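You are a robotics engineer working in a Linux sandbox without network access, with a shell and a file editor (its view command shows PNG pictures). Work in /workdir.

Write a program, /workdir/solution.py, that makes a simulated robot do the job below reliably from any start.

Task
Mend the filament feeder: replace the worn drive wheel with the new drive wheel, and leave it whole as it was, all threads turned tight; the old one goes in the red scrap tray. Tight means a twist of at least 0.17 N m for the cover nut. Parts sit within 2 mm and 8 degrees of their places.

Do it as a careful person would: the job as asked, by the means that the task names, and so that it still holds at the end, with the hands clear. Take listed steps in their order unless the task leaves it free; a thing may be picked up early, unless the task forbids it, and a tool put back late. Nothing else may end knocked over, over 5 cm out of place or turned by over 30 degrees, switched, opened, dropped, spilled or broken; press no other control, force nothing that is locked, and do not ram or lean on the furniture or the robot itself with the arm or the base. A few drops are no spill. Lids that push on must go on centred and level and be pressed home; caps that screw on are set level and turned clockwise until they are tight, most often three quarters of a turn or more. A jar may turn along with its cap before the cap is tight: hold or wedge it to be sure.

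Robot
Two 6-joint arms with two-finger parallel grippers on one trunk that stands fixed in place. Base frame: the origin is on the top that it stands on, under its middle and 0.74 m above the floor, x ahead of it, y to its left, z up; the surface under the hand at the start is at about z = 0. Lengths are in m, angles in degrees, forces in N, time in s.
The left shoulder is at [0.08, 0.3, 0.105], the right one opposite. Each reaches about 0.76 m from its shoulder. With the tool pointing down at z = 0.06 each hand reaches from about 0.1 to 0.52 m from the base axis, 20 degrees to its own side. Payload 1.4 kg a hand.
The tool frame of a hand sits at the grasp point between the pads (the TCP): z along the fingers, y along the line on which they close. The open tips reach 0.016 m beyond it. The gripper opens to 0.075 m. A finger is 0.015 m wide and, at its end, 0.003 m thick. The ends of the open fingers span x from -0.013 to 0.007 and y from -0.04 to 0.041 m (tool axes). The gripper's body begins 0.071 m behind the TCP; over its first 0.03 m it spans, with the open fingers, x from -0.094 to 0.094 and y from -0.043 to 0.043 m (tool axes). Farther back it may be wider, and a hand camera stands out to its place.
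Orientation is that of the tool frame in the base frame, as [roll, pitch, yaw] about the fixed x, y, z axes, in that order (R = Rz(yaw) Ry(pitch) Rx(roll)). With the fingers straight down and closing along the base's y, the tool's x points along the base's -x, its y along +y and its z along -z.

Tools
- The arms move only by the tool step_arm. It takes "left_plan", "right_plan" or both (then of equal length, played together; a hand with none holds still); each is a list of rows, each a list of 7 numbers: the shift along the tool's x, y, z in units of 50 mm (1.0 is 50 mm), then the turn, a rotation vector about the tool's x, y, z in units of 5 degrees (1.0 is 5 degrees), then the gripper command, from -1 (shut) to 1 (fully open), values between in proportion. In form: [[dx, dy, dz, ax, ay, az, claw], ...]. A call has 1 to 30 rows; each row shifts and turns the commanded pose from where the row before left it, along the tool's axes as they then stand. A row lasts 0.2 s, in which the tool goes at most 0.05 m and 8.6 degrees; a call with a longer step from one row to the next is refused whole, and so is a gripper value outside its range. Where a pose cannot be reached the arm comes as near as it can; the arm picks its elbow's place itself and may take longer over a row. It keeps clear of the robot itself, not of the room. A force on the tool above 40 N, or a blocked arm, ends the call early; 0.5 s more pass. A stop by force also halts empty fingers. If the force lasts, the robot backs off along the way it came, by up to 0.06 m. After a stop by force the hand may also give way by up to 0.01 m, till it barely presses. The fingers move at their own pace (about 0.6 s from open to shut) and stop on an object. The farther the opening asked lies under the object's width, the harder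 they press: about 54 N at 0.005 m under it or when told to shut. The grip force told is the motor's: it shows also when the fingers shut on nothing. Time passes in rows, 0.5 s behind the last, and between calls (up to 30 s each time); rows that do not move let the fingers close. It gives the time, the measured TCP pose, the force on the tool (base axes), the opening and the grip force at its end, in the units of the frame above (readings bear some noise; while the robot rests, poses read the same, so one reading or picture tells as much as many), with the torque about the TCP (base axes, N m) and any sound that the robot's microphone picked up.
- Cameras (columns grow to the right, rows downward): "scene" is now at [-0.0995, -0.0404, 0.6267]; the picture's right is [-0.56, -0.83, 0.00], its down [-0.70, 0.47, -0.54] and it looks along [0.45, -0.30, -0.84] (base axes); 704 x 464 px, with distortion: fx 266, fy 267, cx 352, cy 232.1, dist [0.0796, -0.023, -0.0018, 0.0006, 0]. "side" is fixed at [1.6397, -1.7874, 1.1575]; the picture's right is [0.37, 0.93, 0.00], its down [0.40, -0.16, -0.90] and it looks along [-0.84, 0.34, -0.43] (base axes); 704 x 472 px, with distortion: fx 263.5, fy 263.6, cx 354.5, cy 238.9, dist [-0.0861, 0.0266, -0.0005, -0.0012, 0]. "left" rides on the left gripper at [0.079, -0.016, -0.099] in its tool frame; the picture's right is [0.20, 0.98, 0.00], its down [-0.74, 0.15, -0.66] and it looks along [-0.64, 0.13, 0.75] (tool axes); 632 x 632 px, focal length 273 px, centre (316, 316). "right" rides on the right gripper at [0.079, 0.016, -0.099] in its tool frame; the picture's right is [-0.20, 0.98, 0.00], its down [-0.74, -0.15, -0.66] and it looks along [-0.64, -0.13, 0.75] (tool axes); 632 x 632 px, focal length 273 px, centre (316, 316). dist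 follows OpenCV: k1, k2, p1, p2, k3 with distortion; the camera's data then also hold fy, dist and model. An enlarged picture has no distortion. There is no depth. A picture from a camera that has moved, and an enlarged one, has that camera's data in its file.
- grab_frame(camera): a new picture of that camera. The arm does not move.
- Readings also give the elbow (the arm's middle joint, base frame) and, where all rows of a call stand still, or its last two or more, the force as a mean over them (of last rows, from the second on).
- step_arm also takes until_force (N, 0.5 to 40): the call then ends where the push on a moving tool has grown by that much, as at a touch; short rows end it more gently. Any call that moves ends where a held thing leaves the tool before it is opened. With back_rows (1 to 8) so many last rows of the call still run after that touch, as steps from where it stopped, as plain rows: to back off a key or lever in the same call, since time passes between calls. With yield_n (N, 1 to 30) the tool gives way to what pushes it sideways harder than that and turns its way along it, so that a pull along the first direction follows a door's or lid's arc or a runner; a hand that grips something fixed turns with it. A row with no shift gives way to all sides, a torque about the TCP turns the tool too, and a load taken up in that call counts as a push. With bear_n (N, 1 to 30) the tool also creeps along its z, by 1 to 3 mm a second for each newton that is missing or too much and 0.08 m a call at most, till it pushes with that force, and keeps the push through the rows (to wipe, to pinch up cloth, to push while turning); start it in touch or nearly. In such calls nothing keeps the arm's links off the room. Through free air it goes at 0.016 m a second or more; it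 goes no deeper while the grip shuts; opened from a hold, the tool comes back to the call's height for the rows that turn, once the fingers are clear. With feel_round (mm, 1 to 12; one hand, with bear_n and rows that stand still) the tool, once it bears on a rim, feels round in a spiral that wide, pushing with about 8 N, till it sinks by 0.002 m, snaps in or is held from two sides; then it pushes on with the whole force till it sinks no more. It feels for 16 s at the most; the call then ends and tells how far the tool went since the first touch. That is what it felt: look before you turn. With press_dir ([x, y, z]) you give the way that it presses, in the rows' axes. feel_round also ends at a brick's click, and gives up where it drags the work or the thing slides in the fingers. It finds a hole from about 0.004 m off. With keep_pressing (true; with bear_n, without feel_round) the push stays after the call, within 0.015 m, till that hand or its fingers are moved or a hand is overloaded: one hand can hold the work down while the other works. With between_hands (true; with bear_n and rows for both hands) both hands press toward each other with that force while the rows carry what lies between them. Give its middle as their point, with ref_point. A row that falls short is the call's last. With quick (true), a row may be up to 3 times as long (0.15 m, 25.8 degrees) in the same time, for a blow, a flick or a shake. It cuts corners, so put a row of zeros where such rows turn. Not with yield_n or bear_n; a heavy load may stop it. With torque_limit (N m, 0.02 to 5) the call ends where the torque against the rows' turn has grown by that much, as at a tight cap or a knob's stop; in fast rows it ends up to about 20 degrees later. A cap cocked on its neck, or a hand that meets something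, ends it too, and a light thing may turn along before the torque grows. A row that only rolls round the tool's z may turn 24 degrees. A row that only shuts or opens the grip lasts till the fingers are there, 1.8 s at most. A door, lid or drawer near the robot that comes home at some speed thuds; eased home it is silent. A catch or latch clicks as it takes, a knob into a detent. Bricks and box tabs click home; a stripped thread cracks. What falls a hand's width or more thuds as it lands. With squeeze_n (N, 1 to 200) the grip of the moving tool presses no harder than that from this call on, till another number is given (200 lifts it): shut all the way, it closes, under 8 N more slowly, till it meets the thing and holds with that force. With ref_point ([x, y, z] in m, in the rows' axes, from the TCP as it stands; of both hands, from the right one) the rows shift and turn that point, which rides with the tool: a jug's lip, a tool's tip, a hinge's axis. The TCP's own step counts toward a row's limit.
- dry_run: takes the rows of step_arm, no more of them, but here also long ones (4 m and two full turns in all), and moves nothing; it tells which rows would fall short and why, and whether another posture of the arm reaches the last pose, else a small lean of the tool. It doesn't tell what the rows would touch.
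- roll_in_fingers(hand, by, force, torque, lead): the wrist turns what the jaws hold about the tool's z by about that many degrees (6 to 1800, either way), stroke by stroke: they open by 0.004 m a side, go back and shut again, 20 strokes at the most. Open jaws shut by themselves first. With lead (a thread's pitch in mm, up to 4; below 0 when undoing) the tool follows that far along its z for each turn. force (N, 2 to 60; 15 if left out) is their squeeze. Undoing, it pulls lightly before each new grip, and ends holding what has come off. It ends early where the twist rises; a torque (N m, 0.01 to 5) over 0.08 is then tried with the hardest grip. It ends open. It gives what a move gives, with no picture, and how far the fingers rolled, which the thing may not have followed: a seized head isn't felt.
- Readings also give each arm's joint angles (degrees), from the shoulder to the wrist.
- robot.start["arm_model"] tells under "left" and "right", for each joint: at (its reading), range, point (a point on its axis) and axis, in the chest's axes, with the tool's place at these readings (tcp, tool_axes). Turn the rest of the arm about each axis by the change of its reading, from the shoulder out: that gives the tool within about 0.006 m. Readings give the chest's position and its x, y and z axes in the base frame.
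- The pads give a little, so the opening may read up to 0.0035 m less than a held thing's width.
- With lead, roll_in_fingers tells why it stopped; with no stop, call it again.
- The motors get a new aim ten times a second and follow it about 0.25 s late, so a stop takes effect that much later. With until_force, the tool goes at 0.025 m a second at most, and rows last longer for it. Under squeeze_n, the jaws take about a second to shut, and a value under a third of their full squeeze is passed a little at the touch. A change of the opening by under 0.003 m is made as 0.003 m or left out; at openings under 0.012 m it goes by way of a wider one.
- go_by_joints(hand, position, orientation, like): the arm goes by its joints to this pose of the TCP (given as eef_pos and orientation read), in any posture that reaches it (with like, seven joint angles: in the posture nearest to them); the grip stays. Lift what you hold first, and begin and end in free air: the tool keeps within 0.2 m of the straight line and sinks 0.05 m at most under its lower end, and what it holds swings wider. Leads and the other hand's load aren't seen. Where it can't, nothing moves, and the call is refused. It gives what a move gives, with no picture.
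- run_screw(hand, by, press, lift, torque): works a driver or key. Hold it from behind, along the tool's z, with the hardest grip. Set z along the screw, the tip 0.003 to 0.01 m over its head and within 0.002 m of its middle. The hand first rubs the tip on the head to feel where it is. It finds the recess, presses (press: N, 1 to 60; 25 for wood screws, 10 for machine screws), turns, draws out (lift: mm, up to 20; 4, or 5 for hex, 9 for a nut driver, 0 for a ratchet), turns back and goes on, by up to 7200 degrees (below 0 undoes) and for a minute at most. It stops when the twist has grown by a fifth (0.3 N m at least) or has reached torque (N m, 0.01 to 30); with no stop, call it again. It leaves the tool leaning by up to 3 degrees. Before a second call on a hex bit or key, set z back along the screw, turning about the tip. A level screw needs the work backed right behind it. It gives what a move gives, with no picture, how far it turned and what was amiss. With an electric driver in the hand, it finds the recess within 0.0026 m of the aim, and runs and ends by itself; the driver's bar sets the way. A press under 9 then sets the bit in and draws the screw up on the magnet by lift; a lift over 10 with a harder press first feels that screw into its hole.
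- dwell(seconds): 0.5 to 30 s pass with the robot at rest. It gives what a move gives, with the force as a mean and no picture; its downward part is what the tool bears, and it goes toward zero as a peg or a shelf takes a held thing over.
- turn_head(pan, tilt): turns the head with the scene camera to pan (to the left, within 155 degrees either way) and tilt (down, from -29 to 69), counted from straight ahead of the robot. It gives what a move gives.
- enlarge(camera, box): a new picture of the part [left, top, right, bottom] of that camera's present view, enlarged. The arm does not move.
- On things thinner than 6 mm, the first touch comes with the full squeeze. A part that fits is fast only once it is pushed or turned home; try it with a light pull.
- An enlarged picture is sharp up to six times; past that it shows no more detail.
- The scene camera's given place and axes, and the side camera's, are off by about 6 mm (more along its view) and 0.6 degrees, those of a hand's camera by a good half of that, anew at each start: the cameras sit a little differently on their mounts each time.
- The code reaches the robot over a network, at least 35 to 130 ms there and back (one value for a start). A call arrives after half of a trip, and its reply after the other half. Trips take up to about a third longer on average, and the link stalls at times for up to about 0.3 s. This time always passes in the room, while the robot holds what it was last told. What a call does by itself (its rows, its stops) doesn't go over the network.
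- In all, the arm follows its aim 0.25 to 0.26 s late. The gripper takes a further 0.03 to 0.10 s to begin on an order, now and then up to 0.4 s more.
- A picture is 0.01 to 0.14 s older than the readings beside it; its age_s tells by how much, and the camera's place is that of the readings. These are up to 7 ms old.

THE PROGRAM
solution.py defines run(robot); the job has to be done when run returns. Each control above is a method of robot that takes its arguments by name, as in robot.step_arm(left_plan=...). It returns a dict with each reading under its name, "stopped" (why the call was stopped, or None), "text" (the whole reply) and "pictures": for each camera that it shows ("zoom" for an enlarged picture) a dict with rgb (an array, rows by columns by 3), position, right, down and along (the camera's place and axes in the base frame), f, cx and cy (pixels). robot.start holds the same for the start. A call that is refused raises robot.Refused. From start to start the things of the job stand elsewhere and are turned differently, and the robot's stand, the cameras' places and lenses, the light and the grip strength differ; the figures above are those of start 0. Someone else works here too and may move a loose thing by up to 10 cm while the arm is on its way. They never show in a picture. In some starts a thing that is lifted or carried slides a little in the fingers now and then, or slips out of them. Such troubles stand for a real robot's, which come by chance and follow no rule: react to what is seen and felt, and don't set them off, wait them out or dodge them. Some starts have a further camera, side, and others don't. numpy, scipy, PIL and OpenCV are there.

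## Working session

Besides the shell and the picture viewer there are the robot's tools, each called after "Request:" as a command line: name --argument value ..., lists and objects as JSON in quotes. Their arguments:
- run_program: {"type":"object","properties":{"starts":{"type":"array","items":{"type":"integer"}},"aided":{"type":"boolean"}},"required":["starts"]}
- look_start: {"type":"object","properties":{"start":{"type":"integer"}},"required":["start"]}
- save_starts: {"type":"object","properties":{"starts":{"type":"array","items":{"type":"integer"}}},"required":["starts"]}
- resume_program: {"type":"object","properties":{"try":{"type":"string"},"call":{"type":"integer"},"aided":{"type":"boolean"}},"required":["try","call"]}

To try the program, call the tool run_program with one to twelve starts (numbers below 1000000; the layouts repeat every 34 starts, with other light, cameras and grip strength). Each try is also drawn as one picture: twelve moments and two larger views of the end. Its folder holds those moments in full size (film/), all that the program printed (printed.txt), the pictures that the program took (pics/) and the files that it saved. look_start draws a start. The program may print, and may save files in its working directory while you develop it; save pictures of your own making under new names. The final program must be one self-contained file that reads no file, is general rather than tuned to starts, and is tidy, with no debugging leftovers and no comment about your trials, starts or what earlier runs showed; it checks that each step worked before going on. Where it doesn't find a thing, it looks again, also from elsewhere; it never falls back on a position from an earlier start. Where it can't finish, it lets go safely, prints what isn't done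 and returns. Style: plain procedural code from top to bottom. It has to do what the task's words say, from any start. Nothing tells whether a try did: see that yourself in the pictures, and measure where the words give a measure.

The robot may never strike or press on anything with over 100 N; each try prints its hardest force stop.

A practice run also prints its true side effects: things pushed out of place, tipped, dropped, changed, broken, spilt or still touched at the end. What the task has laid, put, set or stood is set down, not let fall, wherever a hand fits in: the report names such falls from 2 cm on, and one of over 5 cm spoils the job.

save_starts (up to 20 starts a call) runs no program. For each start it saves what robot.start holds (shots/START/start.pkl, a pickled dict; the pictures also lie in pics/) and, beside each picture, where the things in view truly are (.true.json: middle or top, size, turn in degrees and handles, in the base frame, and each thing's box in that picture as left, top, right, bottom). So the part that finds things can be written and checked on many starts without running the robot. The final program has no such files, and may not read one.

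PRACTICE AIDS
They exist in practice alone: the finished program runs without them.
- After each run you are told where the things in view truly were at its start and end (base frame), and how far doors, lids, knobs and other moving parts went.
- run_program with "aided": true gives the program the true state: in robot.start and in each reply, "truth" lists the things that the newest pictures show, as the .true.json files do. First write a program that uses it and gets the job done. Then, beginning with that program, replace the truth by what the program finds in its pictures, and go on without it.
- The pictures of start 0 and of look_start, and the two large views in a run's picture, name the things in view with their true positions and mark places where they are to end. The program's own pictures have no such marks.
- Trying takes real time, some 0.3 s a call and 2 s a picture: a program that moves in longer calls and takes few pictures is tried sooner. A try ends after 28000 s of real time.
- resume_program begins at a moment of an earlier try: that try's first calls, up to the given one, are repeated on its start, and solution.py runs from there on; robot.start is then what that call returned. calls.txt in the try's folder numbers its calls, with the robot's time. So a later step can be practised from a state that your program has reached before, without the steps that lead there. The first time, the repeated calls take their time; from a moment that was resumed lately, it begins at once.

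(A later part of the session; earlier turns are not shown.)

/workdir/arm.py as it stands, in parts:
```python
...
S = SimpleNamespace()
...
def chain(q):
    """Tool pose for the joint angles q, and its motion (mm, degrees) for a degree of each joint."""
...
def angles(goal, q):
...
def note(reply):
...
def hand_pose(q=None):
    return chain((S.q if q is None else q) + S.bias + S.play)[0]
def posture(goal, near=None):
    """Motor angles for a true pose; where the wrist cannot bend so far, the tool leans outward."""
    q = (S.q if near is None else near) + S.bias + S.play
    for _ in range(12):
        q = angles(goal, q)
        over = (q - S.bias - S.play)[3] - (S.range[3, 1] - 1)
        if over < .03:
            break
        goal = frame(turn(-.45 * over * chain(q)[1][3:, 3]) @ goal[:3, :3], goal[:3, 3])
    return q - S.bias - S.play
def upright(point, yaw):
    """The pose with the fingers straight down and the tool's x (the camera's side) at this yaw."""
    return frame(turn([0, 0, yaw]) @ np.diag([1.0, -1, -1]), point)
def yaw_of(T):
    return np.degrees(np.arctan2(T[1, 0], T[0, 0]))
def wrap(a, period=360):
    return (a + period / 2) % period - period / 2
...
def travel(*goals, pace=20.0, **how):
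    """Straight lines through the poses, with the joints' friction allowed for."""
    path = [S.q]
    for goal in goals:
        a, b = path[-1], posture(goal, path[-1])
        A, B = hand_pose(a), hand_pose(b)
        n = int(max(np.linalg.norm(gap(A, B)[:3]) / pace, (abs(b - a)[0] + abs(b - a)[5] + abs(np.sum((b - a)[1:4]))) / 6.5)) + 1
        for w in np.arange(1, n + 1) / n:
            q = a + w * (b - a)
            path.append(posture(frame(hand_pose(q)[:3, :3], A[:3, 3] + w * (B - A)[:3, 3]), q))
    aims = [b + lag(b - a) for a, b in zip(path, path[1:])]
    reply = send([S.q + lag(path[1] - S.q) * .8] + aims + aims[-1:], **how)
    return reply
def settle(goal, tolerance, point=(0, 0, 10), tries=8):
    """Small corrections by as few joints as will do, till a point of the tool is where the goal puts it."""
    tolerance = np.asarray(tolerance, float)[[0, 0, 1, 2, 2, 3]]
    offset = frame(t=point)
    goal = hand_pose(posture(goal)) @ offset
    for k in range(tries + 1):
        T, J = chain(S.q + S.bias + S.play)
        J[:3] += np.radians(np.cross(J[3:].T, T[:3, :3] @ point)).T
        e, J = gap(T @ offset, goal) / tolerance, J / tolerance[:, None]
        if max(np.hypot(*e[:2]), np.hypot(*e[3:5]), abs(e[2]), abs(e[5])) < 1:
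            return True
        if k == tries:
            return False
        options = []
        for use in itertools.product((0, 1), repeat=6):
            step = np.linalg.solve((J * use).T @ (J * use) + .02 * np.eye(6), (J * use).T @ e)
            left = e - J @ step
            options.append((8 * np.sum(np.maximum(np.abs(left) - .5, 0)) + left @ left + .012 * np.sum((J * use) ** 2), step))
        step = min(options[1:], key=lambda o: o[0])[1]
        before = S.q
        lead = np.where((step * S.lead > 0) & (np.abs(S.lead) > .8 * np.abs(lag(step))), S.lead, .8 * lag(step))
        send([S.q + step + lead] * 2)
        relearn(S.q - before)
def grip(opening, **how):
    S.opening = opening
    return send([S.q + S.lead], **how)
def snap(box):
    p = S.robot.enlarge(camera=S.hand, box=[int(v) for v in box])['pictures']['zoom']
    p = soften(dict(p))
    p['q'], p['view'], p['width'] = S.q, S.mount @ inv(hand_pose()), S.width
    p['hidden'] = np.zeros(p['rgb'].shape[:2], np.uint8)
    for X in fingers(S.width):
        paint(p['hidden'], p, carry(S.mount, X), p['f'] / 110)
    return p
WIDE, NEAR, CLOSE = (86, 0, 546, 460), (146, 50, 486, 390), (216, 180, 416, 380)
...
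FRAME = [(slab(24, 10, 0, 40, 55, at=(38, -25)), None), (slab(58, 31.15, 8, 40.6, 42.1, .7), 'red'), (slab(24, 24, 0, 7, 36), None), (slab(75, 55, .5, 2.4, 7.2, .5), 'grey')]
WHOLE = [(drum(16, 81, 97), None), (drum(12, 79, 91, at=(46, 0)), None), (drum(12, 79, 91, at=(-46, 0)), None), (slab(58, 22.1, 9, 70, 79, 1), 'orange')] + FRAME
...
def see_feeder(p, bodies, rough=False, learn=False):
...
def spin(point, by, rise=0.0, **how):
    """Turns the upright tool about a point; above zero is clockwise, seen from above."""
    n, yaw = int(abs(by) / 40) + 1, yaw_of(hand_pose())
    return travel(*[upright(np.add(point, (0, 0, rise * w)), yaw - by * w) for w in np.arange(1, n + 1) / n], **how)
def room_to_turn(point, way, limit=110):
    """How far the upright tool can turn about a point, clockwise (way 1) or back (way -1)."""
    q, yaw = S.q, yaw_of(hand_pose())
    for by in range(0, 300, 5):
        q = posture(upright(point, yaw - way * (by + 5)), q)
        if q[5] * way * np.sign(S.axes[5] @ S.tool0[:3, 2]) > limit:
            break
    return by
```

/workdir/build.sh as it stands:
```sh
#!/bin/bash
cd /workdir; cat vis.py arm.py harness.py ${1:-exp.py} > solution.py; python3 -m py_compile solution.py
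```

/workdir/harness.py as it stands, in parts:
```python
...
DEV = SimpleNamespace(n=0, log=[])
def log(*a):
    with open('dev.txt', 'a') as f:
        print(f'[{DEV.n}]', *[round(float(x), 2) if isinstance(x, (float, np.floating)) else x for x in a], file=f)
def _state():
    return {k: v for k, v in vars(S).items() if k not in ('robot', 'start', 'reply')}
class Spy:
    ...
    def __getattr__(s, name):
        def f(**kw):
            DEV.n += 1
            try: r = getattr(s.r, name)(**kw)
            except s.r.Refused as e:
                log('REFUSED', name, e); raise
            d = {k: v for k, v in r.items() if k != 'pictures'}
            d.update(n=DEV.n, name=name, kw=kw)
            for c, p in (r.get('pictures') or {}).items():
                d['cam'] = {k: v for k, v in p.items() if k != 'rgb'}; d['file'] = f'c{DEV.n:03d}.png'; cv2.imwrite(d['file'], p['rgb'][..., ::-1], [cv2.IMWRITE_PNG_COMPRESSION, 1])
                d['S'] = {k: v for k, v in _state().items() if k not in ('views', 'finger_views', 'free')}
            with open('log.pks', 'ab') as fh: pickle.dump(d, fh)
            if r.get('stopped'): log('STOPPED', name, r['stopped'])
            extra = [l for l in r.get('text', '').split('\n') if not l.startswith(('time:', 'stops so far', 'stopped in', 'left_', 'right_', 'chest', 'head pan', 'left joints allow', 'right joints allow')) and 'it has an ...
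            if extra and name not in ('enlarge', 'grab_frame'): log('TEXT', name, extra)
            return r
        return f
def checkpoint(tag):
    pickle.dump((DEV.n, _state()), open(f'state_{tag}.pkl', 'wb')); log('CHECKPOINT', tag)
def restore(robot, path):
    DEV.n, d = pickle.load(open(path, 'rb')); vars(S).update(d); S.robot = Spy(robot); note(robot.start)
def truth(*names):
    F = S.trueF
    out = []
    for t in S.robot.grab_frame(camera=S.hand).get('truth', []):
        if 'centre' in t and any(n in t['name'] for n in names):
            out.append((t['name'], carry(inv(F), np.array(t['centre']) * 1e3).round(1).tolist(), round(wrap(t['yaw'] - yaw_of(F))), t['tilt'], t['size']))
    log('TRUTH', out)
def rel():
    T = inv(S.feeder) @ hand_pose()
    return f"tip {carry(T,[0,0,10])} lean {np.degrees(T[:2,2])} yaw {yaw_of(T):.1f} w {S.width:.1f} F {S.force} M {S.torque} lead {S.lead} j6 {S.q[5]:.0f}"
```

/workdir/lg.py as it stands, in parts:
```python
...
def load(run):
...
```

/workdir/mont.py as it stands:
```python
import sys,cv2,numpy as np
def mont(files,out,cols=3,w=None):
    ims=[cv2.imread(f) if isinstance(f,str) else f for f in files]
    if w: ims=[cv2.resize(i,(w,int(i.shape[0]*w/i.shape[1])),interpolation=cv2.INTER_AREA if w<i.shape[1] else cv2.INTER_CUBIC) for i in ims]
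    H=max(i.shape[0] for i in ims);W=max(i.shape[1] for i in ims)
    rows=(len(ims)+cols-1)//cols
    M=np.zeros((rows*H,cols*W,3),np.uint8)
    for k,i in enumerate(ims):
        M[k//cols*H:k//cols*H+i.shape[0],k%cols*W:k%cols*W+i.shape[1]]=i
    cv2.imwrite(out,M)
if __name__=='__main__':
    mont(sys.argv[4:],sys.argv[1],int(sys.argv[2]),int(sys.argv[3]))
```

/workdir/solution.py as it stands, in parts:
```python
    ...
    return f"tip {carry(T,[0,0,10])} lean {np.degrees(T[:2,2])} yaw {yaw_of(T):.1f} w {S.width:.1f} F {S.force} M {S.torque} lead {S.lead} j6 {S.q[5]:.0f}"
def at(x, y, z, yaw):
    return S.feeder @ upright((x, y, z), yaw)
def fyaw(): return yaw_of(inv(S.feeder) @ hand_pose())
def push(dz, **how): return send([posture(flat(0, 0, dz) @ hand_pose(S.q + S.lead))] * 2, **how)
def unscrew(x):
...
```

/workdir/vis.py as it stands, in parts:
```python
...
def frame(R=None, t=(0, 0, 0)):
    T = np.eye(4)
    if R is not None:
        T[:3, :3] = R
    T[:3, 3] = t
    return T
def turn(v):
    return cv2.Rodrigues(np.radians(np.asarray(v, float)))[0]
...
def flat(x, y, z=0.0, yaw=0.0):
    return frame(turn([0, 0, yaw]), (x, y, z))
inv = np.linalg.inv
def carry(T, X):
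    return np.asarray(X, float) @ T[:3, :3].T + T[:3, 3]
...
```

```bash
cd /workdir && ls runs/013_start8/*.png; python3 mont.py v/a.png 2 760 runs/013_start8/c3*.png; grep TRUTH runs/013_start8/dev.txt | cut -c1-80 | tail -16
```

```text
runs/013_start8/c056.png
runs/013_start8/c070.png
runs/013_start8/c082.png
runs/013_start8/c095.png
runs/013_start8/c106.png
runs/013_start8/c117.png
runs/013_start8/c128.png
runs/013_start8/c139.png
runs/013_start8/c148.png
runs/013_start8/c157.png
runs/013_start8/c166.png
runs/013_start8/c178.png
runs/013_start8/c193.png
runs/013_start8/c207.png
runs/013_start8/c218.png
runs/013_start8/c227.png
runs/013_start8/c238.png
runs/013_start8/c249.png
runs/013_start8/c260.png
runs/013_start8/c271.png
runs/013_start8/c283.png
runs/013_start8/c296.png
runs/013_start8/c307.png
runs/013_start8/c318.png
runs/013_start8/c321.png
runs/013_start8/c323.png
runs/013_start8/c324.png
runs/013_start8/film.png
[157] TRUTH [('cover nut', [-46.5, 0.3, 91.0], 138, 1, [0.024, 0.024, 0.012]), (
[166] TRUTH [('cover nut', [-46.5, 0.3, 91.0], 7, 1, [0.024, 0.024, 0.012]), ('c
[178] TRUTH [('cover nut', [-46.5, 0.3, 91.0], -123, 1, [0.024, 0.024, 0.012]), 
[193] TRUTH [('cover nut', [-46.5, 0.3, 91.0], 111, 0, [0.024, 0.024, 0.012]), (
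[207] TRUTH [('cover nut', [-46.5, 0.3, 91.0], -20, 0, [0.024, 0.024, 0.012]), (
[218] TRUTH [('cover nut', [-46.5, 0.3, 91.0], -149, 0, [0.024, 0.024, 0.012]), 
[227] TRUTH [('cover nut', [-46.5, 0.3, 91.0], 81, 0, [0.024, 0.024, 0.012]), ('
[238] TRUTH [('cover nut', [-46.5, 0.3, 91.0], -49, 0, [0.024, 0.024, 0.012]), (
[249] TRUTH [('cover nut', [-46.5, 0.3, 91.0], -178, 1, [0.024, 0.024, 0.012]), 
[260] TRUTH [('cover nut', [-46.5, 0.3, 91.0], 55, 1, [0.024, 0.024, 0.012]), ('
[271] TRUTH [('cover nut', [-46.5, 0.3, 91.0], -75, 0, [0.024, 0.024, 0.012]), (
[283] TRUTH [('cover nut', [-46.5, 0.3, 91.0], 155, 1, [0.024, 0.024, 0.012]), (
[296] TRUTH [('cover nut', [-46.5, 0.3, 91.0], 26, 0, [0.024, 0.024, 0.012]), ('
[307] TRUTH [('cover nut', [-46.5, 0.3, 91.0], -104, 1, [0.024, 0.024, 0.012]), 
[318] TRUTH [('cover nut', [-44.4, -18.3, 85.0], -105, 0, [0.024, 0.024, 0.012])
[324] TRUTH [('cover nut', [-44.4, -18.3, 85.0], -105, 0, [0.024, 0.024, 0.012])
```

View /workdir/v/a.png

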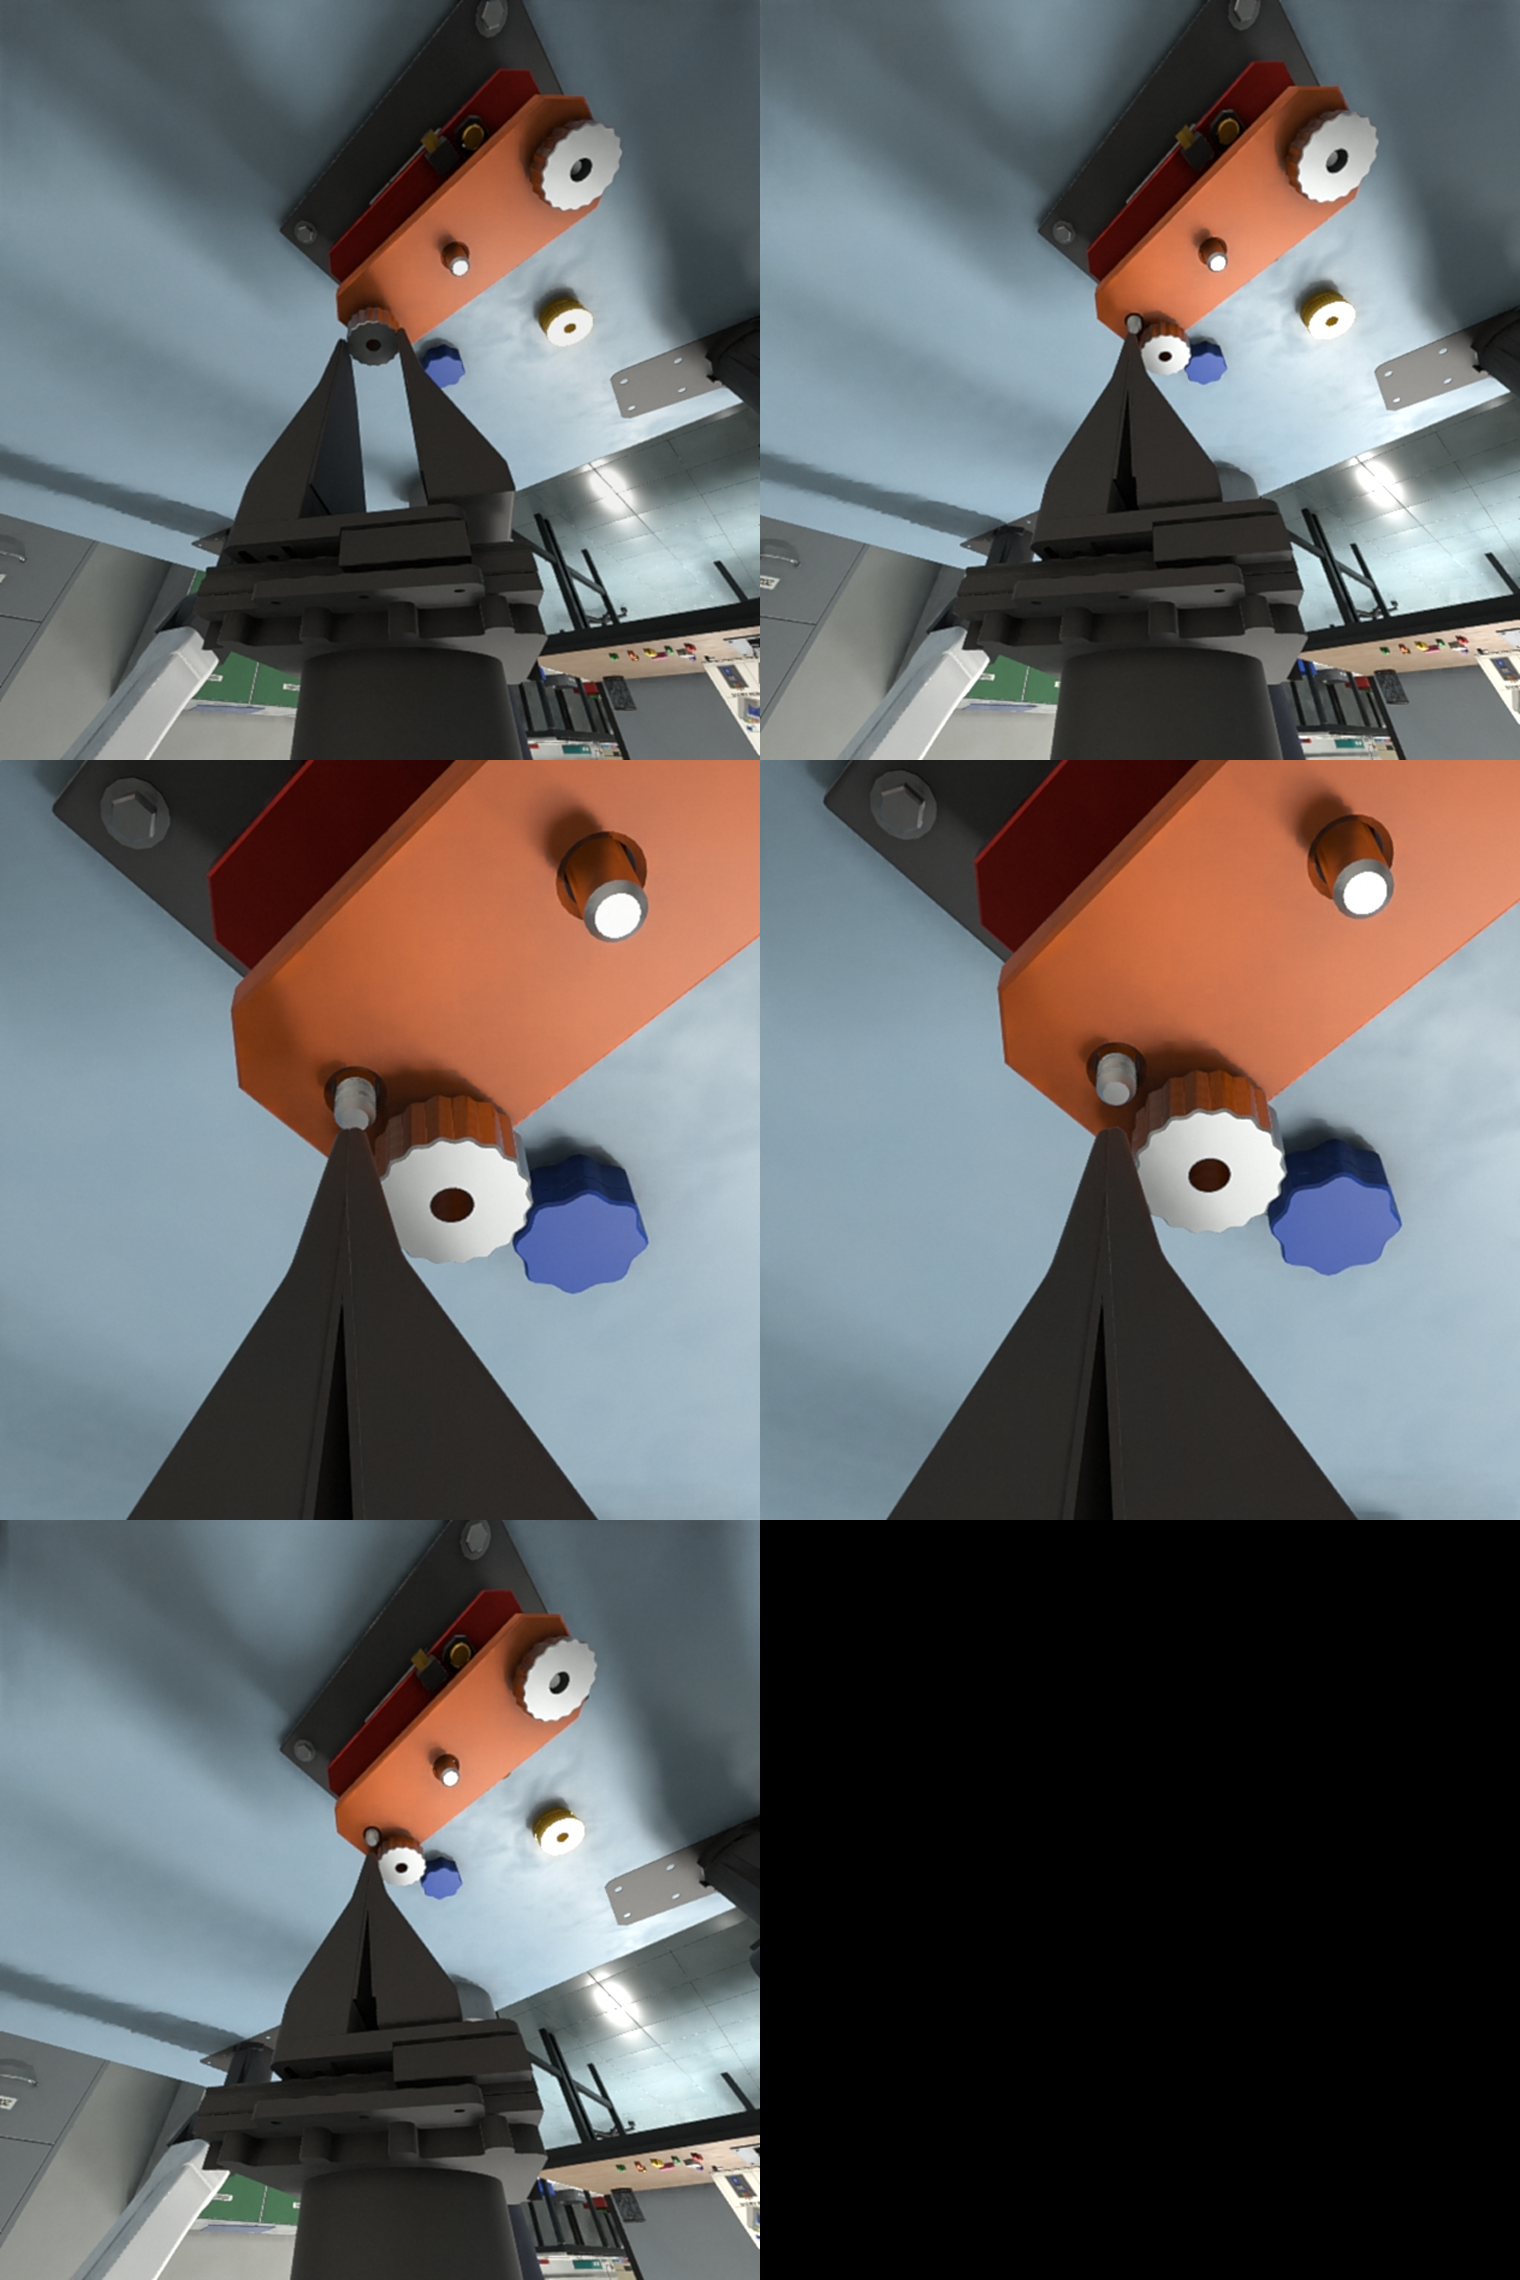

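```bash
cd /workdir && python3 - <<'EOF'
s=open('harness.py').read()
s=s.replace("""            DEV.n += 1
""","""            with open('states.pks', 'ab') as fh: pickle.dump((DEV.n, _state()), fh)
            DEV.n += 1
""")
s=s.replace("""def restore(robot, path):
    DEV.n, d = pickle.load(open(path, 'rb')); vars(S).update(d); S.robot = Spy(robot); note(robot.start)
""","""def restore(robot, path, call=None):
    if call is None:
        DEV.n, d = pickle.load(open(path, 'rb'))
    else:
        with open(f'/workdir/runs/{path}/states.pks', 'rb') as fh:
            while True:
                DEV.n, d = pickle.load(fh)
                if DEV.n == call: break
    vars(S).update(d); S.robot = Spy(robot)
    if S.hand + '_eef_pos' in robot.start: note(robot.start)
""")
s=s.replace("""def checkpoint(tag):
    pickle.dump((DEV.n, _state()), open(f'state_{tag}.pkl', 'wb')); log('CHECKPOINT', tag)""","""def checkpoint(tag):
    with open('states.pks', 'ab') as fh: pickle.dump((DEV.n, _state()), fh)
    log('CHECKPOINT', tag)""")
s=s.replace("t['tilt'], t['size']))","t['tilt']))")
s+='''def at(x, y, z, yaw):
    return S.feeder @ upright((x, y, z), yaw)
def fyaw(): return yaw_of(inv(S.feeder) @ hand_pose())
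'''
open('harness.py','w').write(s)
s=open('arm.py').read()
i=s.index('def posture('); j=s.index('def upright(')
s=s[:i]+'''def posture(goal):
    """Motor angles for a true pose; where the wrist cannot bend so far, the tool leans outward."""
    out = carry(goal, (-44, 0, -200)) - S.points[0]
    bearing = np.degrees(np.arctan2(out[1], out[0]))
    q = np.array([bearing * S.axes[0, 2], 25, 90, 65, 90, wrap(yaw_of(goal) - bearing - 180) * S.axes[5, 2]])
    for _ in range(12):
        q = angles(goal, q)
        over = (q - S.bias - S.play)[3] - (S.range[3, 1] - 1)
        if over < .03:
            break
        goal = frame(turn(-.45 * over * chain(q)[1][3:, 3]) @ goal[:3, :3], goal[:3, 3])
    return q - S.bias - S.play
'''+s[j:]
s=s.replace("posture(goal, path[-1])","posture(goal)").replace("A[:3, 3] + w * (B - A)[:3, 3]), q))","A[:3, 3] + w * (B - A)[:3, 3])))")
i=s.index('def room_to_turn(')
s=s[:i]+'''def room_to_turn(point, way, limit=110):
    """How far the upright tool can turn about a point, clockwise (way 1) or back (way -1)."""
    yaw = yaw_of(hand_pose())
    for by in range(0, 300, 5):
        if -posture(upright(point, yaw - way * (by + 5)))[5] * way * S.axes[5, 2] > limit:
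            break
    return by
'''
open('arm.py','w').write(s)
EOF
python3 - <<'EOF'
import pickle,numpy as np
np.set_printoptions(suppress=True, linewidth=220, precision=2)
for n in (0,14):
    s=pickle.load(open(f'/workdir/shots/{n}/start.pkl','rb'))
    for h in ('left','right'):
        m=s['arm_model'][h]; print(h,np.array(m['axis'])[[0,1,3,4,5,6]].round(2).tolist(),m['at'],m['range'], s[h+'_orientation'])
EOF
cat > exp.py <<'EOF'
def unscrew(x):
    z = 97.5; total = 0
    for k in range(14):
        P = carry(S.feeder, (x, 0, z))
        grip(36)
        spin(P, room_to_turn(P, 1))
        log(settle(at(x, 0, z, fyaw()), (1.2, 1.2, 1, 5)), rel())
        grip(0)
        by = room_to_turn(P, -1)
        rise = min(by / 360, 103.5 - z)
        spin(P, -by, rise); total += by; log('turned', total, S.reply['time'], rel()); z += rise
        if total < 1900: continue
        truth('nut')
        h = hand_pose()[2, 3]
        travel(flat(0, 0, 8) @ hand_pose(), pace=4); log('pulled', rel())
        if hand_pose()[2, 3] > h + 4: break
        travel(at(x, 0, z, fyaw()))
    snap(CLOSE)
    travel(at(x, 0, 125, fyaw())); snap(CLOSE); truth('nut')
def park(x, y, z, yaw, o):
    travel(at(x, y, 125, yaw)); travel(at(x, y, z + 6, yaw)); log(settle(at(x, y, z + 6, yaw), (2, 1.5, .6, 1.5)), rel())
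    travel(at(x, y, z - 2, yaw), pace=3); log(rel())
    grip(o); travel(at(x, y, 60, yaw)); snap(CLOSE); truth('nut', 'cover', 'bearing', 'worn'); travel(at(x, y, 125, yaw))
def run(robot):
    restore(robot, '/workdir/runs/011_start8/state_nut.pkl')
    unscrew(-46); checkpoint('nut1 off'); park(-130, -20, 18.5, -60, 34)
    travel(at(46, 0, 115, -180)); see_feeder(snap(NEAR), WHOLE); settle(at(46, 0, 112, -180), (.7, 1.5, .6, 1.5)); travel(at(46, 0, 98, -180), pace=6)
    unscrew(46); park(-130, 30, 18.5, -60, 34)
    S.opening = 58
    for yaw in (-90, -130, -180):
        travel(at(0, 0, 120, yaw)); see_feeder(snap(NEAR), WHOLE, False, True)
    settle(at(0, 0, 112, -180), (.7, 1.5, .6, 1.5)); travel(at(0, 0, 86, -180), pace=6); see_feeder(snap(NEAR), WHOLE)
    settle(at(0, 0, 85, -180), (.7, 1, .5, .8))
    checkpoint('cover')
    grip(0); log(rel())
    travel(at(0, 0, 115, -180), pace=4); log(rel()); truth('cover'); snap(NEAR)
    park(0, 100, 16.5, -180, 58)
    S.opening = 75
    for yaw in (-180, -135, -90, -45, 0):
        travel(at(0, 0, 120, yaw)); see_feeder(snap(NEAR), FRAME)
    checkpoint('open')
EOF
./build.sh
```

```text
left [[0.0, 0.0, -1.0], [0.01, 1.0, 0.0], [0.01, 1.0, 0.0], [0.01, 1.0, 0.0], [1.0, -0.01, -0.01], [0.01, 0.01, 1.0]] [0.73, 4.34, 0.01, 100.34, 75.85, 89.4, 1.0] [[-148.0, 173.0], [-88.0, 118.0], [0.0, 0.0], [2.0, 175.0], [-88.0, 88.0], [2.0, 178.0], [-118.0, 118.0]] [-179.4, -0.5, -179.7]
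right [[0.0, 0.0, 1.0], [-0.01, 1.0, 0.0], [-0.01, 1.0, 0.0], [-0.01, 1.0, 0.0], [-1.0, -0.01, 0.02], [-0.02, 0.01, -1.0]] [0.53, 25.87, 0.0, 73.6, 81.82, 89.18, 0.83] [[-148.0, 173.0], [-88.0, 118.0], [0.0, 0.0], [2.0, 175.0], [-88.0, 88.0], [2.0, 178.0], [-118.0, 118.0]] [179.2, -1.3, 179.7]
left [[0.0, 0.0, -1.0], [0.01, 1.0, 0.0], [0.01, 1.0, 0.0], [0.01, 1.0, 0.0], [1.0, -0.01, -0.01], [0.01, 0.01, 1.0]] [0.54, 25.17, 0.01, 76.51, 79.12, 89.3, 0.71] [[-148.0, 173.0], [-88.0, 118.0], [0.0, 0.0], [2.0, 175.0], [-88.0, 88.0], [2.0, 178.0], [-118.0, 118.0]] [-179.3, -0.8, -179.8]
right [[0.0, 0.0, 1.0], [-0.01, 1.0, 0.0], [-0.01, 1.0, 0.0], [-0.01, 1.0, 0.0], [-1.0, -0.01, 0.02], [-0.02, 0.01, -1.0]] [0.53, 25.97, 0.0, 73.68, 81.64, 89.31, 0.67] [[-148.0, 173.0], [-88.0, 118.0], [0.0, 0.0], [2.0, 175.0], [-88.0, 88.0], [2.0, 178.0], [-118.0, 118.0]] [179.3, -1.3, 179.9]
```

Request:
resume_program --try "011_start8" --call 50 --aided true

```text
start 8: the program ran to its end; ended at 594 s after 226 calls; force stops 0; side effects: none; picture: runs/014_start8/film.png
truly, at the start (base frame, m): new drive wheel middle [0.178, -0.183, 0.009], turned 110.0 degrees; feeder cover middle [0.296, -0.142, 0.074], turned -81.0 degrees; cover nut middle [0.289, -0.097, 0.085], turned -81.0 degrees; cover nut middle [0.303, -0.188, 0.085], turned -81.0 degrees; feed knob middle [0.296, -0.142, 0.089], turned -81.0 degrees; worn drive wheel middle [0.296, -0.142, 0.051], turned -81.0 degrees; red scrap tray top [0.364, -0.352, 0.003], turned -87.0 degrees; red scrap tray middle [0.364, -0.352, 0.015], turned -87.0 degrees; masking tape middle [0.588, 0.429, 0.013], turned -81.0 degrees; leaflet middle [0.592, -0.117, 0.133], turned -79.0 degrees; notepad middle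 [0.713, -0.554, 0.004], turned 7.0 degrees
truly, at the end (base frame, m): new drive wheel middle [0.178, -0.183, 0.009], turned 110.0 degrees; ball bearing middle [0.296, -0.142, 0.065], turned -81.0 degrees; feeder cover middle [0.463, -0.112, 0.004], turned -76.0 degrees; cover nut middle [0.254, -0.02, 0.006], turned -61.0 degrees; cover nut middle [0.307, -0.01, 0.006], turned -27.0 degrees; feed knob middle [0.19, -0.091, 0.008], turned -80.0 degrees; worn drive wheel middle [0.296, -0.142, 0.051], turned -81.0 degrees; red scrap tray top [0.364, -0.352, 0.003], turned -87.0 degrees; red scrap tray middle [0.364, -0.352, 0.015], turned -87.0 degrees; masking tape middle [0.588, 0.429, 0.013], turned -81.0 degrees; leaflet middle [0.592, -0.117, 0.133], turned -79.0 degrees
```

```bash
cd /workdir && cut -c1-150 runs/014_start8/dev.txt | grep -v "True tip" | tail -64
```

```text
[55] turned 230 75.2 tip [-45.99   1.08  88.2 ] lean [-0.47  0.38] yaw 59.4 w 22.6 F [1.2 0.6 0. ] M [ 0.21 -0.11 -0.04] lead [-0.19 -0.87  0.45 -0.01
[63] turned 460 97.7 tip [-46.54   0.23  90.4 ] lean [-0.53  0.38] yaw 60.4 w 22.4 F [0.2 1.1 2.5] M [ 0.14 -0.09 -0.06] lead [-0.35 -0.7   0.62 -0.28
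[69] turned 695 120.1 tip [-46.34   0.69  90.18] lean [-0.42  0.22] yaw 59.8 w 22.4 F [ 0.4 -0.4  0.9] M [ 0.27 -0.2  -0.03] lead [-0.25 -0.98  0.75 -
[78] turned 925 143.3 tip [-45.66   1.71  90.8 ] lean [-0.37  0.31] yaw 59.6 w 22.4 F [0.3 1.5 1.8] M [ 0.01  0.01 -0.02] lead [-0.08 -1.04  0.78 -0.2
[85] turned 1155 164.6 tip [-46.75   0.17  90.67] lean [-0.74  0.14] yaw 57.6 w 22.6 F [0.4 0.4 1.5] M [ 0.03  0.04 -0.03] lead [-0.19 -0.8   0.42 -0.
[92] turned 1385 185.8 tip [-46.22   0.81  91.47] lean [-0.68  0.13] yaw 56.6 w 22.6 F [0.3 1.9 2.5] M [ 0.07 -0.02 -0.02] lead [-0.05 -0.88  0.54 -0.
[101] turned 1615 208.9 tip [-46.21   0.32  93.39] lean [-0.7   0.26] yaw 56.9 w 22.6 F [-0.3 -1.4  1.8] M [ 0.26 -0.08 -0.05] lead [-0.17 -0.72  0.64
[110] turned 1845 232.1 tip [-46.33   0.76  93.22] lean [-0.5   0.35] yaw 57.3 w 22.6 F [-0.9 -0.4  2.1] M [ 0.26 -0.17 -0.06] lead [-0.25 -0.86  0.57
[117] turned 2075 253.1 tip [-46.35   0.64  93.69] lean [-0.62  0.21] yaw 56.8 w 22.6 F [-0.5  0.1  2.3] M [ 0.2   0.01 -0.06] lead [-0.15 -0.83  0.54
[118] TRUTH [('cover nut', [-45.5, 0.1, 90.0], -93, 0), ('cover nut', [46.5, -0.3, 85.0], 0, 0)]
[119] pulled tip [-46.04  -0.16  93.86] lean [-0.56 -0.08] yaw 57.0 w 22.6 F [ 0.1 -0.1 -6.5] M [-0.01 -0.07  0.01] lead [ 0.04 -0.95 -2.56  2.07  0.1
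[127] turned 2305 277.1 tip [-46.64   0.69  94.41] lean [-0.49  0.23] yaw 56.9 w 22.6 F [0.1 0.8 2.5] M [-0.02 -0.02 -0.01] lead [-0.24 -0.89  0.7  -0
[128] TRUTH [('cover nut', [-46.5, 0.3, 91.0], 137, 0), ('cover nut', [46.5, -0.3, 85.0], 0, 0)]
[129] pulled tip [-46.27   0.18  99.6 ] lean [-0.37  0.02] yaw 57.2 w 22.6 F [-0.2  0.5 -2.1] M [ 0.   -0.04  0.01] lead [ 0.03 -0.82 -1.53  0.97  0.0
[133] TRUTH [('cover nut', [-44.6, -0.0, 109.0], 137, 1), ('cover nut', [46.5, -0.3, 85.0], 0, 0)]
[133] CHECKPOINT nut1 off
[138] tip [-129.79  -21.62    8.83] lean [ 0.11 -0.32] yaw -60.0 w 22.6 F [0.2 1.8 5.4] M [ 0.05 -0.04  0.06] lead [-0.26  1.08  0.99 -1.38  0.25 -0.0
[142] TRUTH [('feeder cover', [0.0, 0.0, 74.0], 0, 0), ('cover nut', [-127.1, -22.4, 6.0], 20, 0), ('cover nut', [46.5, -0.3, 85.0], 0, 0), ('worn dri
[145] feeder 0.96 390 [ 1.04  0.59 -0.13  0.33 -0.38 -0.08] play [ 0.06  0.17 -0.03  0.11 -0.23 -0.13]
[155] turned 230 319.3 tip [46.18 -0.3  88.48] lean [-0.3   0.02] yaw 40.5 w 22.4 F [ 2.5 -0.6  0.6] M [ 0.13 -0.04 -0.01] lead [-0.19 -0.96  0.69  0.
[164] turned 460 342.4 tip [46.88  0.19 88.5 ] lean [-0.07  0.04] yaw 41.1 w 22.4 F [0.1 0.2 0.3] M [ 0.21 -0.1  -0.06] lead [-0.15 -1.11  0.65  0.62 
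[171] turned 690 363.5 tip [46.3  -0.17 89.32] lean [-0.13  0.29] yaw 40.5 w 22.6 F [ 2.1  0.8 -0.7] M [ 0.06  0.04 -0.03] lead [-0.32 -0.78  0.37  0.
[178] turned 925 385.5 tip [46.37  0.28 91.94] lean [0.21 0.38] yaw 44.4 w 22.4 F [1.7 0.4 0.4] M [ 0.1  -0.11 -0.05] lead [-0.53 -0.94  0.91  0.4  -0
[185] turned 1160 408.9 tip [46.09 -0.73 90.58] lean [-0.23  0.15] yaw 43.4 w 22.6 F [ 2.8 -0.1 -1.8] M [ 0.14  0.03 -0.06] lead [-0.33 -0.82  0.42  0
[193] turned 1395 433.4 tip [46.64  0.07 92.23] lean [-0.1   0.37] yaw 41.7 w 22.6 F [ 2.1  0.4 -0.3] M [ 0.13 -0.09 -0.04] lead [-0.28 -0.77  0.56  0
[200] turned 1625 454.6 tip [46.25 -0.37 92.85] lean [-0.01  0.51] yaw 43.2 w 22.4 F [ 1.5  1.4 -0.2] M [ 0.11 -0.03 -0.04] lead [-0.51 -0.63  0.4   0
[210] turned 1860 481.3 tip [45.94 -0.45 93.43] lean [-0.02  0.37] yaw 43.2 w 22.4 F [ 0.7 -0.3  0.3] M [ 0.21 -0.15 -0.04] lead [-0.56 -0.84  0.59  0
[217] turned 2095 505.0 tip [45.98 -0.23 93.76] lean [0.13 0.49] yaw 43.5 w 22.6 F [0.6 0.1 0.4] M [ 0.24 -0.12 -0.04] lead [-0.63 -0.75  0.4   0.84 -
[218] TRUTH [('cover nut', [-127.1, -22.4, 6.0], 20, 0), ('cover nut', [46.5, -0.3, 91.0], -77, 0)]
[219] pulled tip [45.62 -1.32 94.15] lean [0.2  0.26] yaw 44.2 w 22.6 F [ 0.3 -0.3 -9. ] M [ 0.02 -0.11 -0.03] lead [-0.12 -0.87 -2.64  2.08  0.04  0.
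[227] turned 2330 531.3 tip [46.67  0.33 94.8 ] lean [0.22 0.84] yaw 43.5 w 22.6 F [0.8 0.2 0.5] M [-0.03  0.   -0.01] lead [-0.58 -0.48  0.3   0.92 -
[228] TRUTH [('cover nut', [-127.1, -22.4, 6.0], 20, 0), ('cover nut', [45.5, -0.1, 91.0], 158, 1)]
[229] pulled tip [ 45.99  -0.9  102.21] lean [0.35 0.69] yaw 44.0 w 22.6 F [ 0.5 -0.6 -1.8] M [0.01 0.   0.02] lead [-0.27 -0.67 -1.19  0.52 -0.06  0.
[233] TRUTH [('cover nut', [-127.1, -22.4, 6.0], 20, 0), ('cover nut', [44.1, -2.9, 110.0], 159, 0)]
[237] tip [-130.98   29.01    9.38] lean [-0.24  0.35] yaw -59.8 w 22.6 F [-0.4 -0.4  3.5] M [-0.03  0.02  0.02] lead [-0.45  1.57  0.42 -0.57 -0.04 -
[241] TRUTH [('feeder cover', [1.0, -0.2, 74.0], -1, 0), ('cover nut', [-127.1, -22.4, 6.0], 20, 0), ('cover nut', [-128.7, 31.5, 6.0], 54, 0), ('worn
[244] feeder 1.0 305 [ 0.68 -0.52 -0.3  -0.21  0.53  0.01] play [ 0.32  0.1  -0.08  0.06  0.16  0.12]
[246] feeder 1.0 386 [-0.39  0.19  0.06  0.02  0.1  -0.03] play [ 0.21  0.04 -0.01  0.04  0.13 -0.  ]
[248] feeder 0.94 450 [-0.94 -0.21  0.08  0.17  0.03  0.35] play [-0.03  0.05 -0.01  0.09  0.06  0.1 ]
[251] feeder 0.93 474 [ 0.17  0.01 -0.74 -0.1  -0.05 -0.01] play [-0.02 -0.07 -0.04  0.13  0.03  0.1 ]
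[251] CHECKPOINT cover
[252] tip [ 0.13  0.3  75.7 ] lean [-0.11  0.08] yaw 180.0 w 43.1 F [0.3 0.  2.7] M [-0.05  0.03 -0.03] lead [ 0.14  0.87  0.54 -0.42  0.09  0.19] j6 
[253] tip [  0.42  -1.73 105.74] lean [-0.11 -0.03] yaw -179.8 w 43.1 F [-1.2 -0.9 -1.6] M [0.01 0.01 0.02] lead [ 0.07 -0.04 -1.21  0.44  0.11  0.24]
[254] TRUTH [('feeder cover', [0.7, -2.1, 104.0], 0, 0), ('cover nut', [-127.1, -22.4, 6.0], 20, 0), ('cover nut', [-128.7, 31.5, 6.0], 54, 0)]
[257] STOPPED step_arm stopped in row 5 (right hand): the held thing left the tool; the commanded pose is now the measured one
[261] tip [ 0.18 99.82  6.33] lean [-0.06  0.25] yaw -179.9 w 0.0 F [-0.2  0.7  0.7] M [0.01 0.   0.  ] lead [ 0.03  1.35  0.55 -0.64  0.01  0.39] j6 
[265] TRUTH [('ball bearing', [0.0, 0.0, 65.0], 0, 0), ('feeder cover', [-3.5, 169.6, 4.0], 5, 180), ('cover nut', [-127.1, -22.4, 6.0], 20, 0), ('cov
[268] feeder 0.95 344 [ 0.2   0.22  0.32 -0.01  0.34 -0.  ] play [ 0.14 -0.03 -0.02  0.15  0.21  0.26]
[270] feeder 0.95 359 [-0.55 -1.19 -0.15 -0.13 -0.23  0.09] play [-0.15 -0.03 -0.04 -0.03  0.03  0.05]
[272] feeder 0.91 286 [ 0.36 -0.16  0.12 -0.04 -0.15  0.08] play [-0.15 -0.02 -0.02 -0.1  -0.05  0.15]
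[274] feeder 0.95 348 [-0.07  0.26  0.51  0.19 -0.03 -0.03] play [-0.16  0.06  0.01 -0.08 -0.1   0.11]
[276] feeder 0.95 345 [-0.29  0.94  0.27 -0.18 -0.01  0.01] play [-0.07  0.01  0.14 -0.08 -0.04  0.2 ]
[276] CHECKPOINT open
```

```bash
cd /workdir && python3 lg.py 14 252 262 | cut -c1-260; cat runs/014_start8/printed.txt; python3 mont.py v/a.png 3 520 runs/014_start8/c{251,255,268,270,272,276}.png; ls runs/014_start8/film
```

```text
252 step_arm {} rows 1 d [0. 0. 0.] r [0. 0. 0.] g 0 | t 563.0 p [ 296.3 -140.6   86.9] q [ 23.7  -0.4 114.3  65.8  86.8 106.9] w 43.1 F [0.3, 0.0, 2.7] M [-0.05, 0.03, -0.03] 
253 step_arm {} rows 10 d [  3.07   2.83 -41.98] r [-1.61  0.51 -0.17] g 0 | t 565.7 p [ 294.5 -141.1  116.9] q [ 23.7  -1.5 108.6  72.7  86.8 106.8] w 43.1 F [-1.2, -0.9, -1.6] M [0.01, 0.01, 0.02] 
254 grab_frame {'camera': 'right'}
255 enlarge {'camera': 'right', 'box': [146, 50, 486, 390]}
256 step_arm {} rows 8 d [ -0.34 101.15  -4.63] r [ 1.06 -0.31 -0.08] g 0 | t 568.3 p [ 394.4 -126.6  126.8] q [ 19.5  20.1  81.   78.7  86.9 102.5] w 43.1 F [-2.4, 0.0, -2.2] M [0.04, -0.02, -0.01] 
257 step_arm {} rows 8 d [ -4.45  -3.2  109.67] r [ 0.46 -0.11  0.31] g 0 | t 570.1 p [ 393.6 -126.3   60.3] q [ 19.6  21.4  94.4  64.2  86.9 102.5] w 0.0 F [1.1, -0.3, 1.4] M [0.0, 0.02, -0.03] stopped in row 5 (right hand): the held thing left the tool; the 
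258 step_arm {} rows 2 d [-5.33 -0.8  42.32] r [ 0.71 -0.16  1.02] g 0 | t 571.3 p [ 391.4 -128.8   22.4] q [ 19.3  23.6 100.2  56.8  86.9 102.6] w 0.0 F [0.0, 0.8, 0.7] M [-0.04, 0.04, 0.02] 
259 step_arm {} rows 2 d [  4.87  11.51 -12.46] r [-2.89  0.71 -0.83] g 0 | t 572.4 p [ 397.9 -126.4   26.2] q [ 19.4  23.6  99.5  56.2  86.9 102.6] w 0.0 F [-1.3, 0.3, -1.6] M [-0.02, 0.07, -0.02] 
260 step_arm {} rows 2 d [ -3.   -12.22   6.97] r [ 2.26 -0.52  0.1 ] g 0 | t 573.4 p [ 395.2 -126.8   24.1] q [ 19.4  23.6  99.9  56.2  86.9 102.5] w 0.0 F [1.5, -0.4, 1.0] M [0.02, 0.0, 0.01] 
261 step_arm {} rows 5 d [-0.04  0.96 14.2 ] r [ 0.52 -0.16  0.38] g 0 | t 575.1 p [ 395.3 -126.8   18.1] q [ 19.4  23.8 101.1  54.6  86.9 102.7] w 0.0 F [-0.2, 0.7, 0.7] M [0.01, 0.0, 0.0] 
262 step_arm {} rows 1 d [0. 0. 0.] r [0. 0. 0.] g 58 | t 576.3 p [ 403.8 -125.    19. ] q [ 19.3  23.8 101.   52.7  87.  102.9] w 58.0 F [0.9, -0.8, 1.4] M [0.02, 0.02, 0.05] 
00_60s.png
01_83s.png
02_105s.png
03_141s.png
04_172s.png
05_207s.png
06_266s.png
07_317s.png
08_382s.png
09_455s.png
10_534s.png
11_594s.png
```

View /workdir/v/a.png

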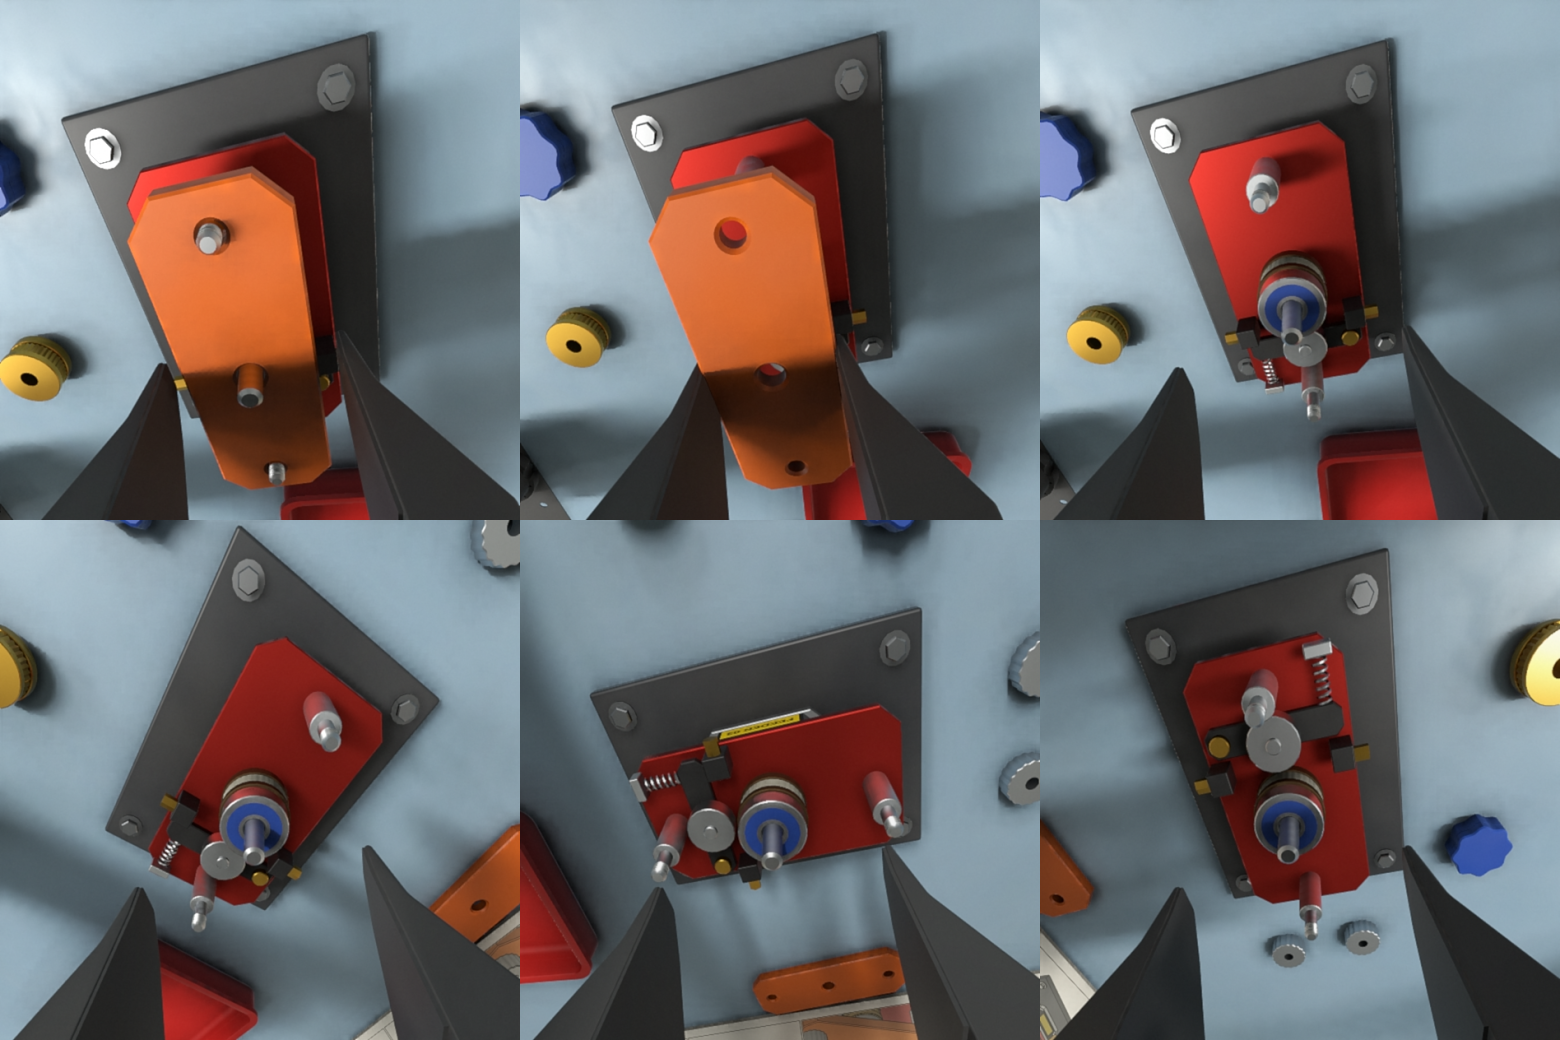

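```bash
cd /workdir && cat >> harness.py <<'EOF'
def inhand(name):
    for t in S.robot.grab_frame(camera=S.hand).get('truth', []):
        if 'centre' in t and name in t['name']:
            c = carry(inv(hand_pose()) @ S.feeder @ inv(S.trueF), np.array(t['centre']) * 1e3)
            if np.linalg.norm(c) < 150: log('INHAND', t['name'], c, round(wrap(t['yaw'] - yaw_of(hand_pose()))), t['tilt'], 'w', S.width, 'grip', S.reply[S.hand + '_gripper_force'], 't', S.reply['time'])
EOF
cat > exp.py <<'EOF'
def run(robot):
    restore(robot, '014_start8', 253)
    inhand('feeder cover')
    travel(at(0, 100, 125, -180)); inhand('feeder cover')
    for z in (110, 95, 80, 65, 50, 35):
        travel(at(0, 100, z, -180)); inhand('feeder cover')
EOF
./build.sh
```

```text
(no output)
```

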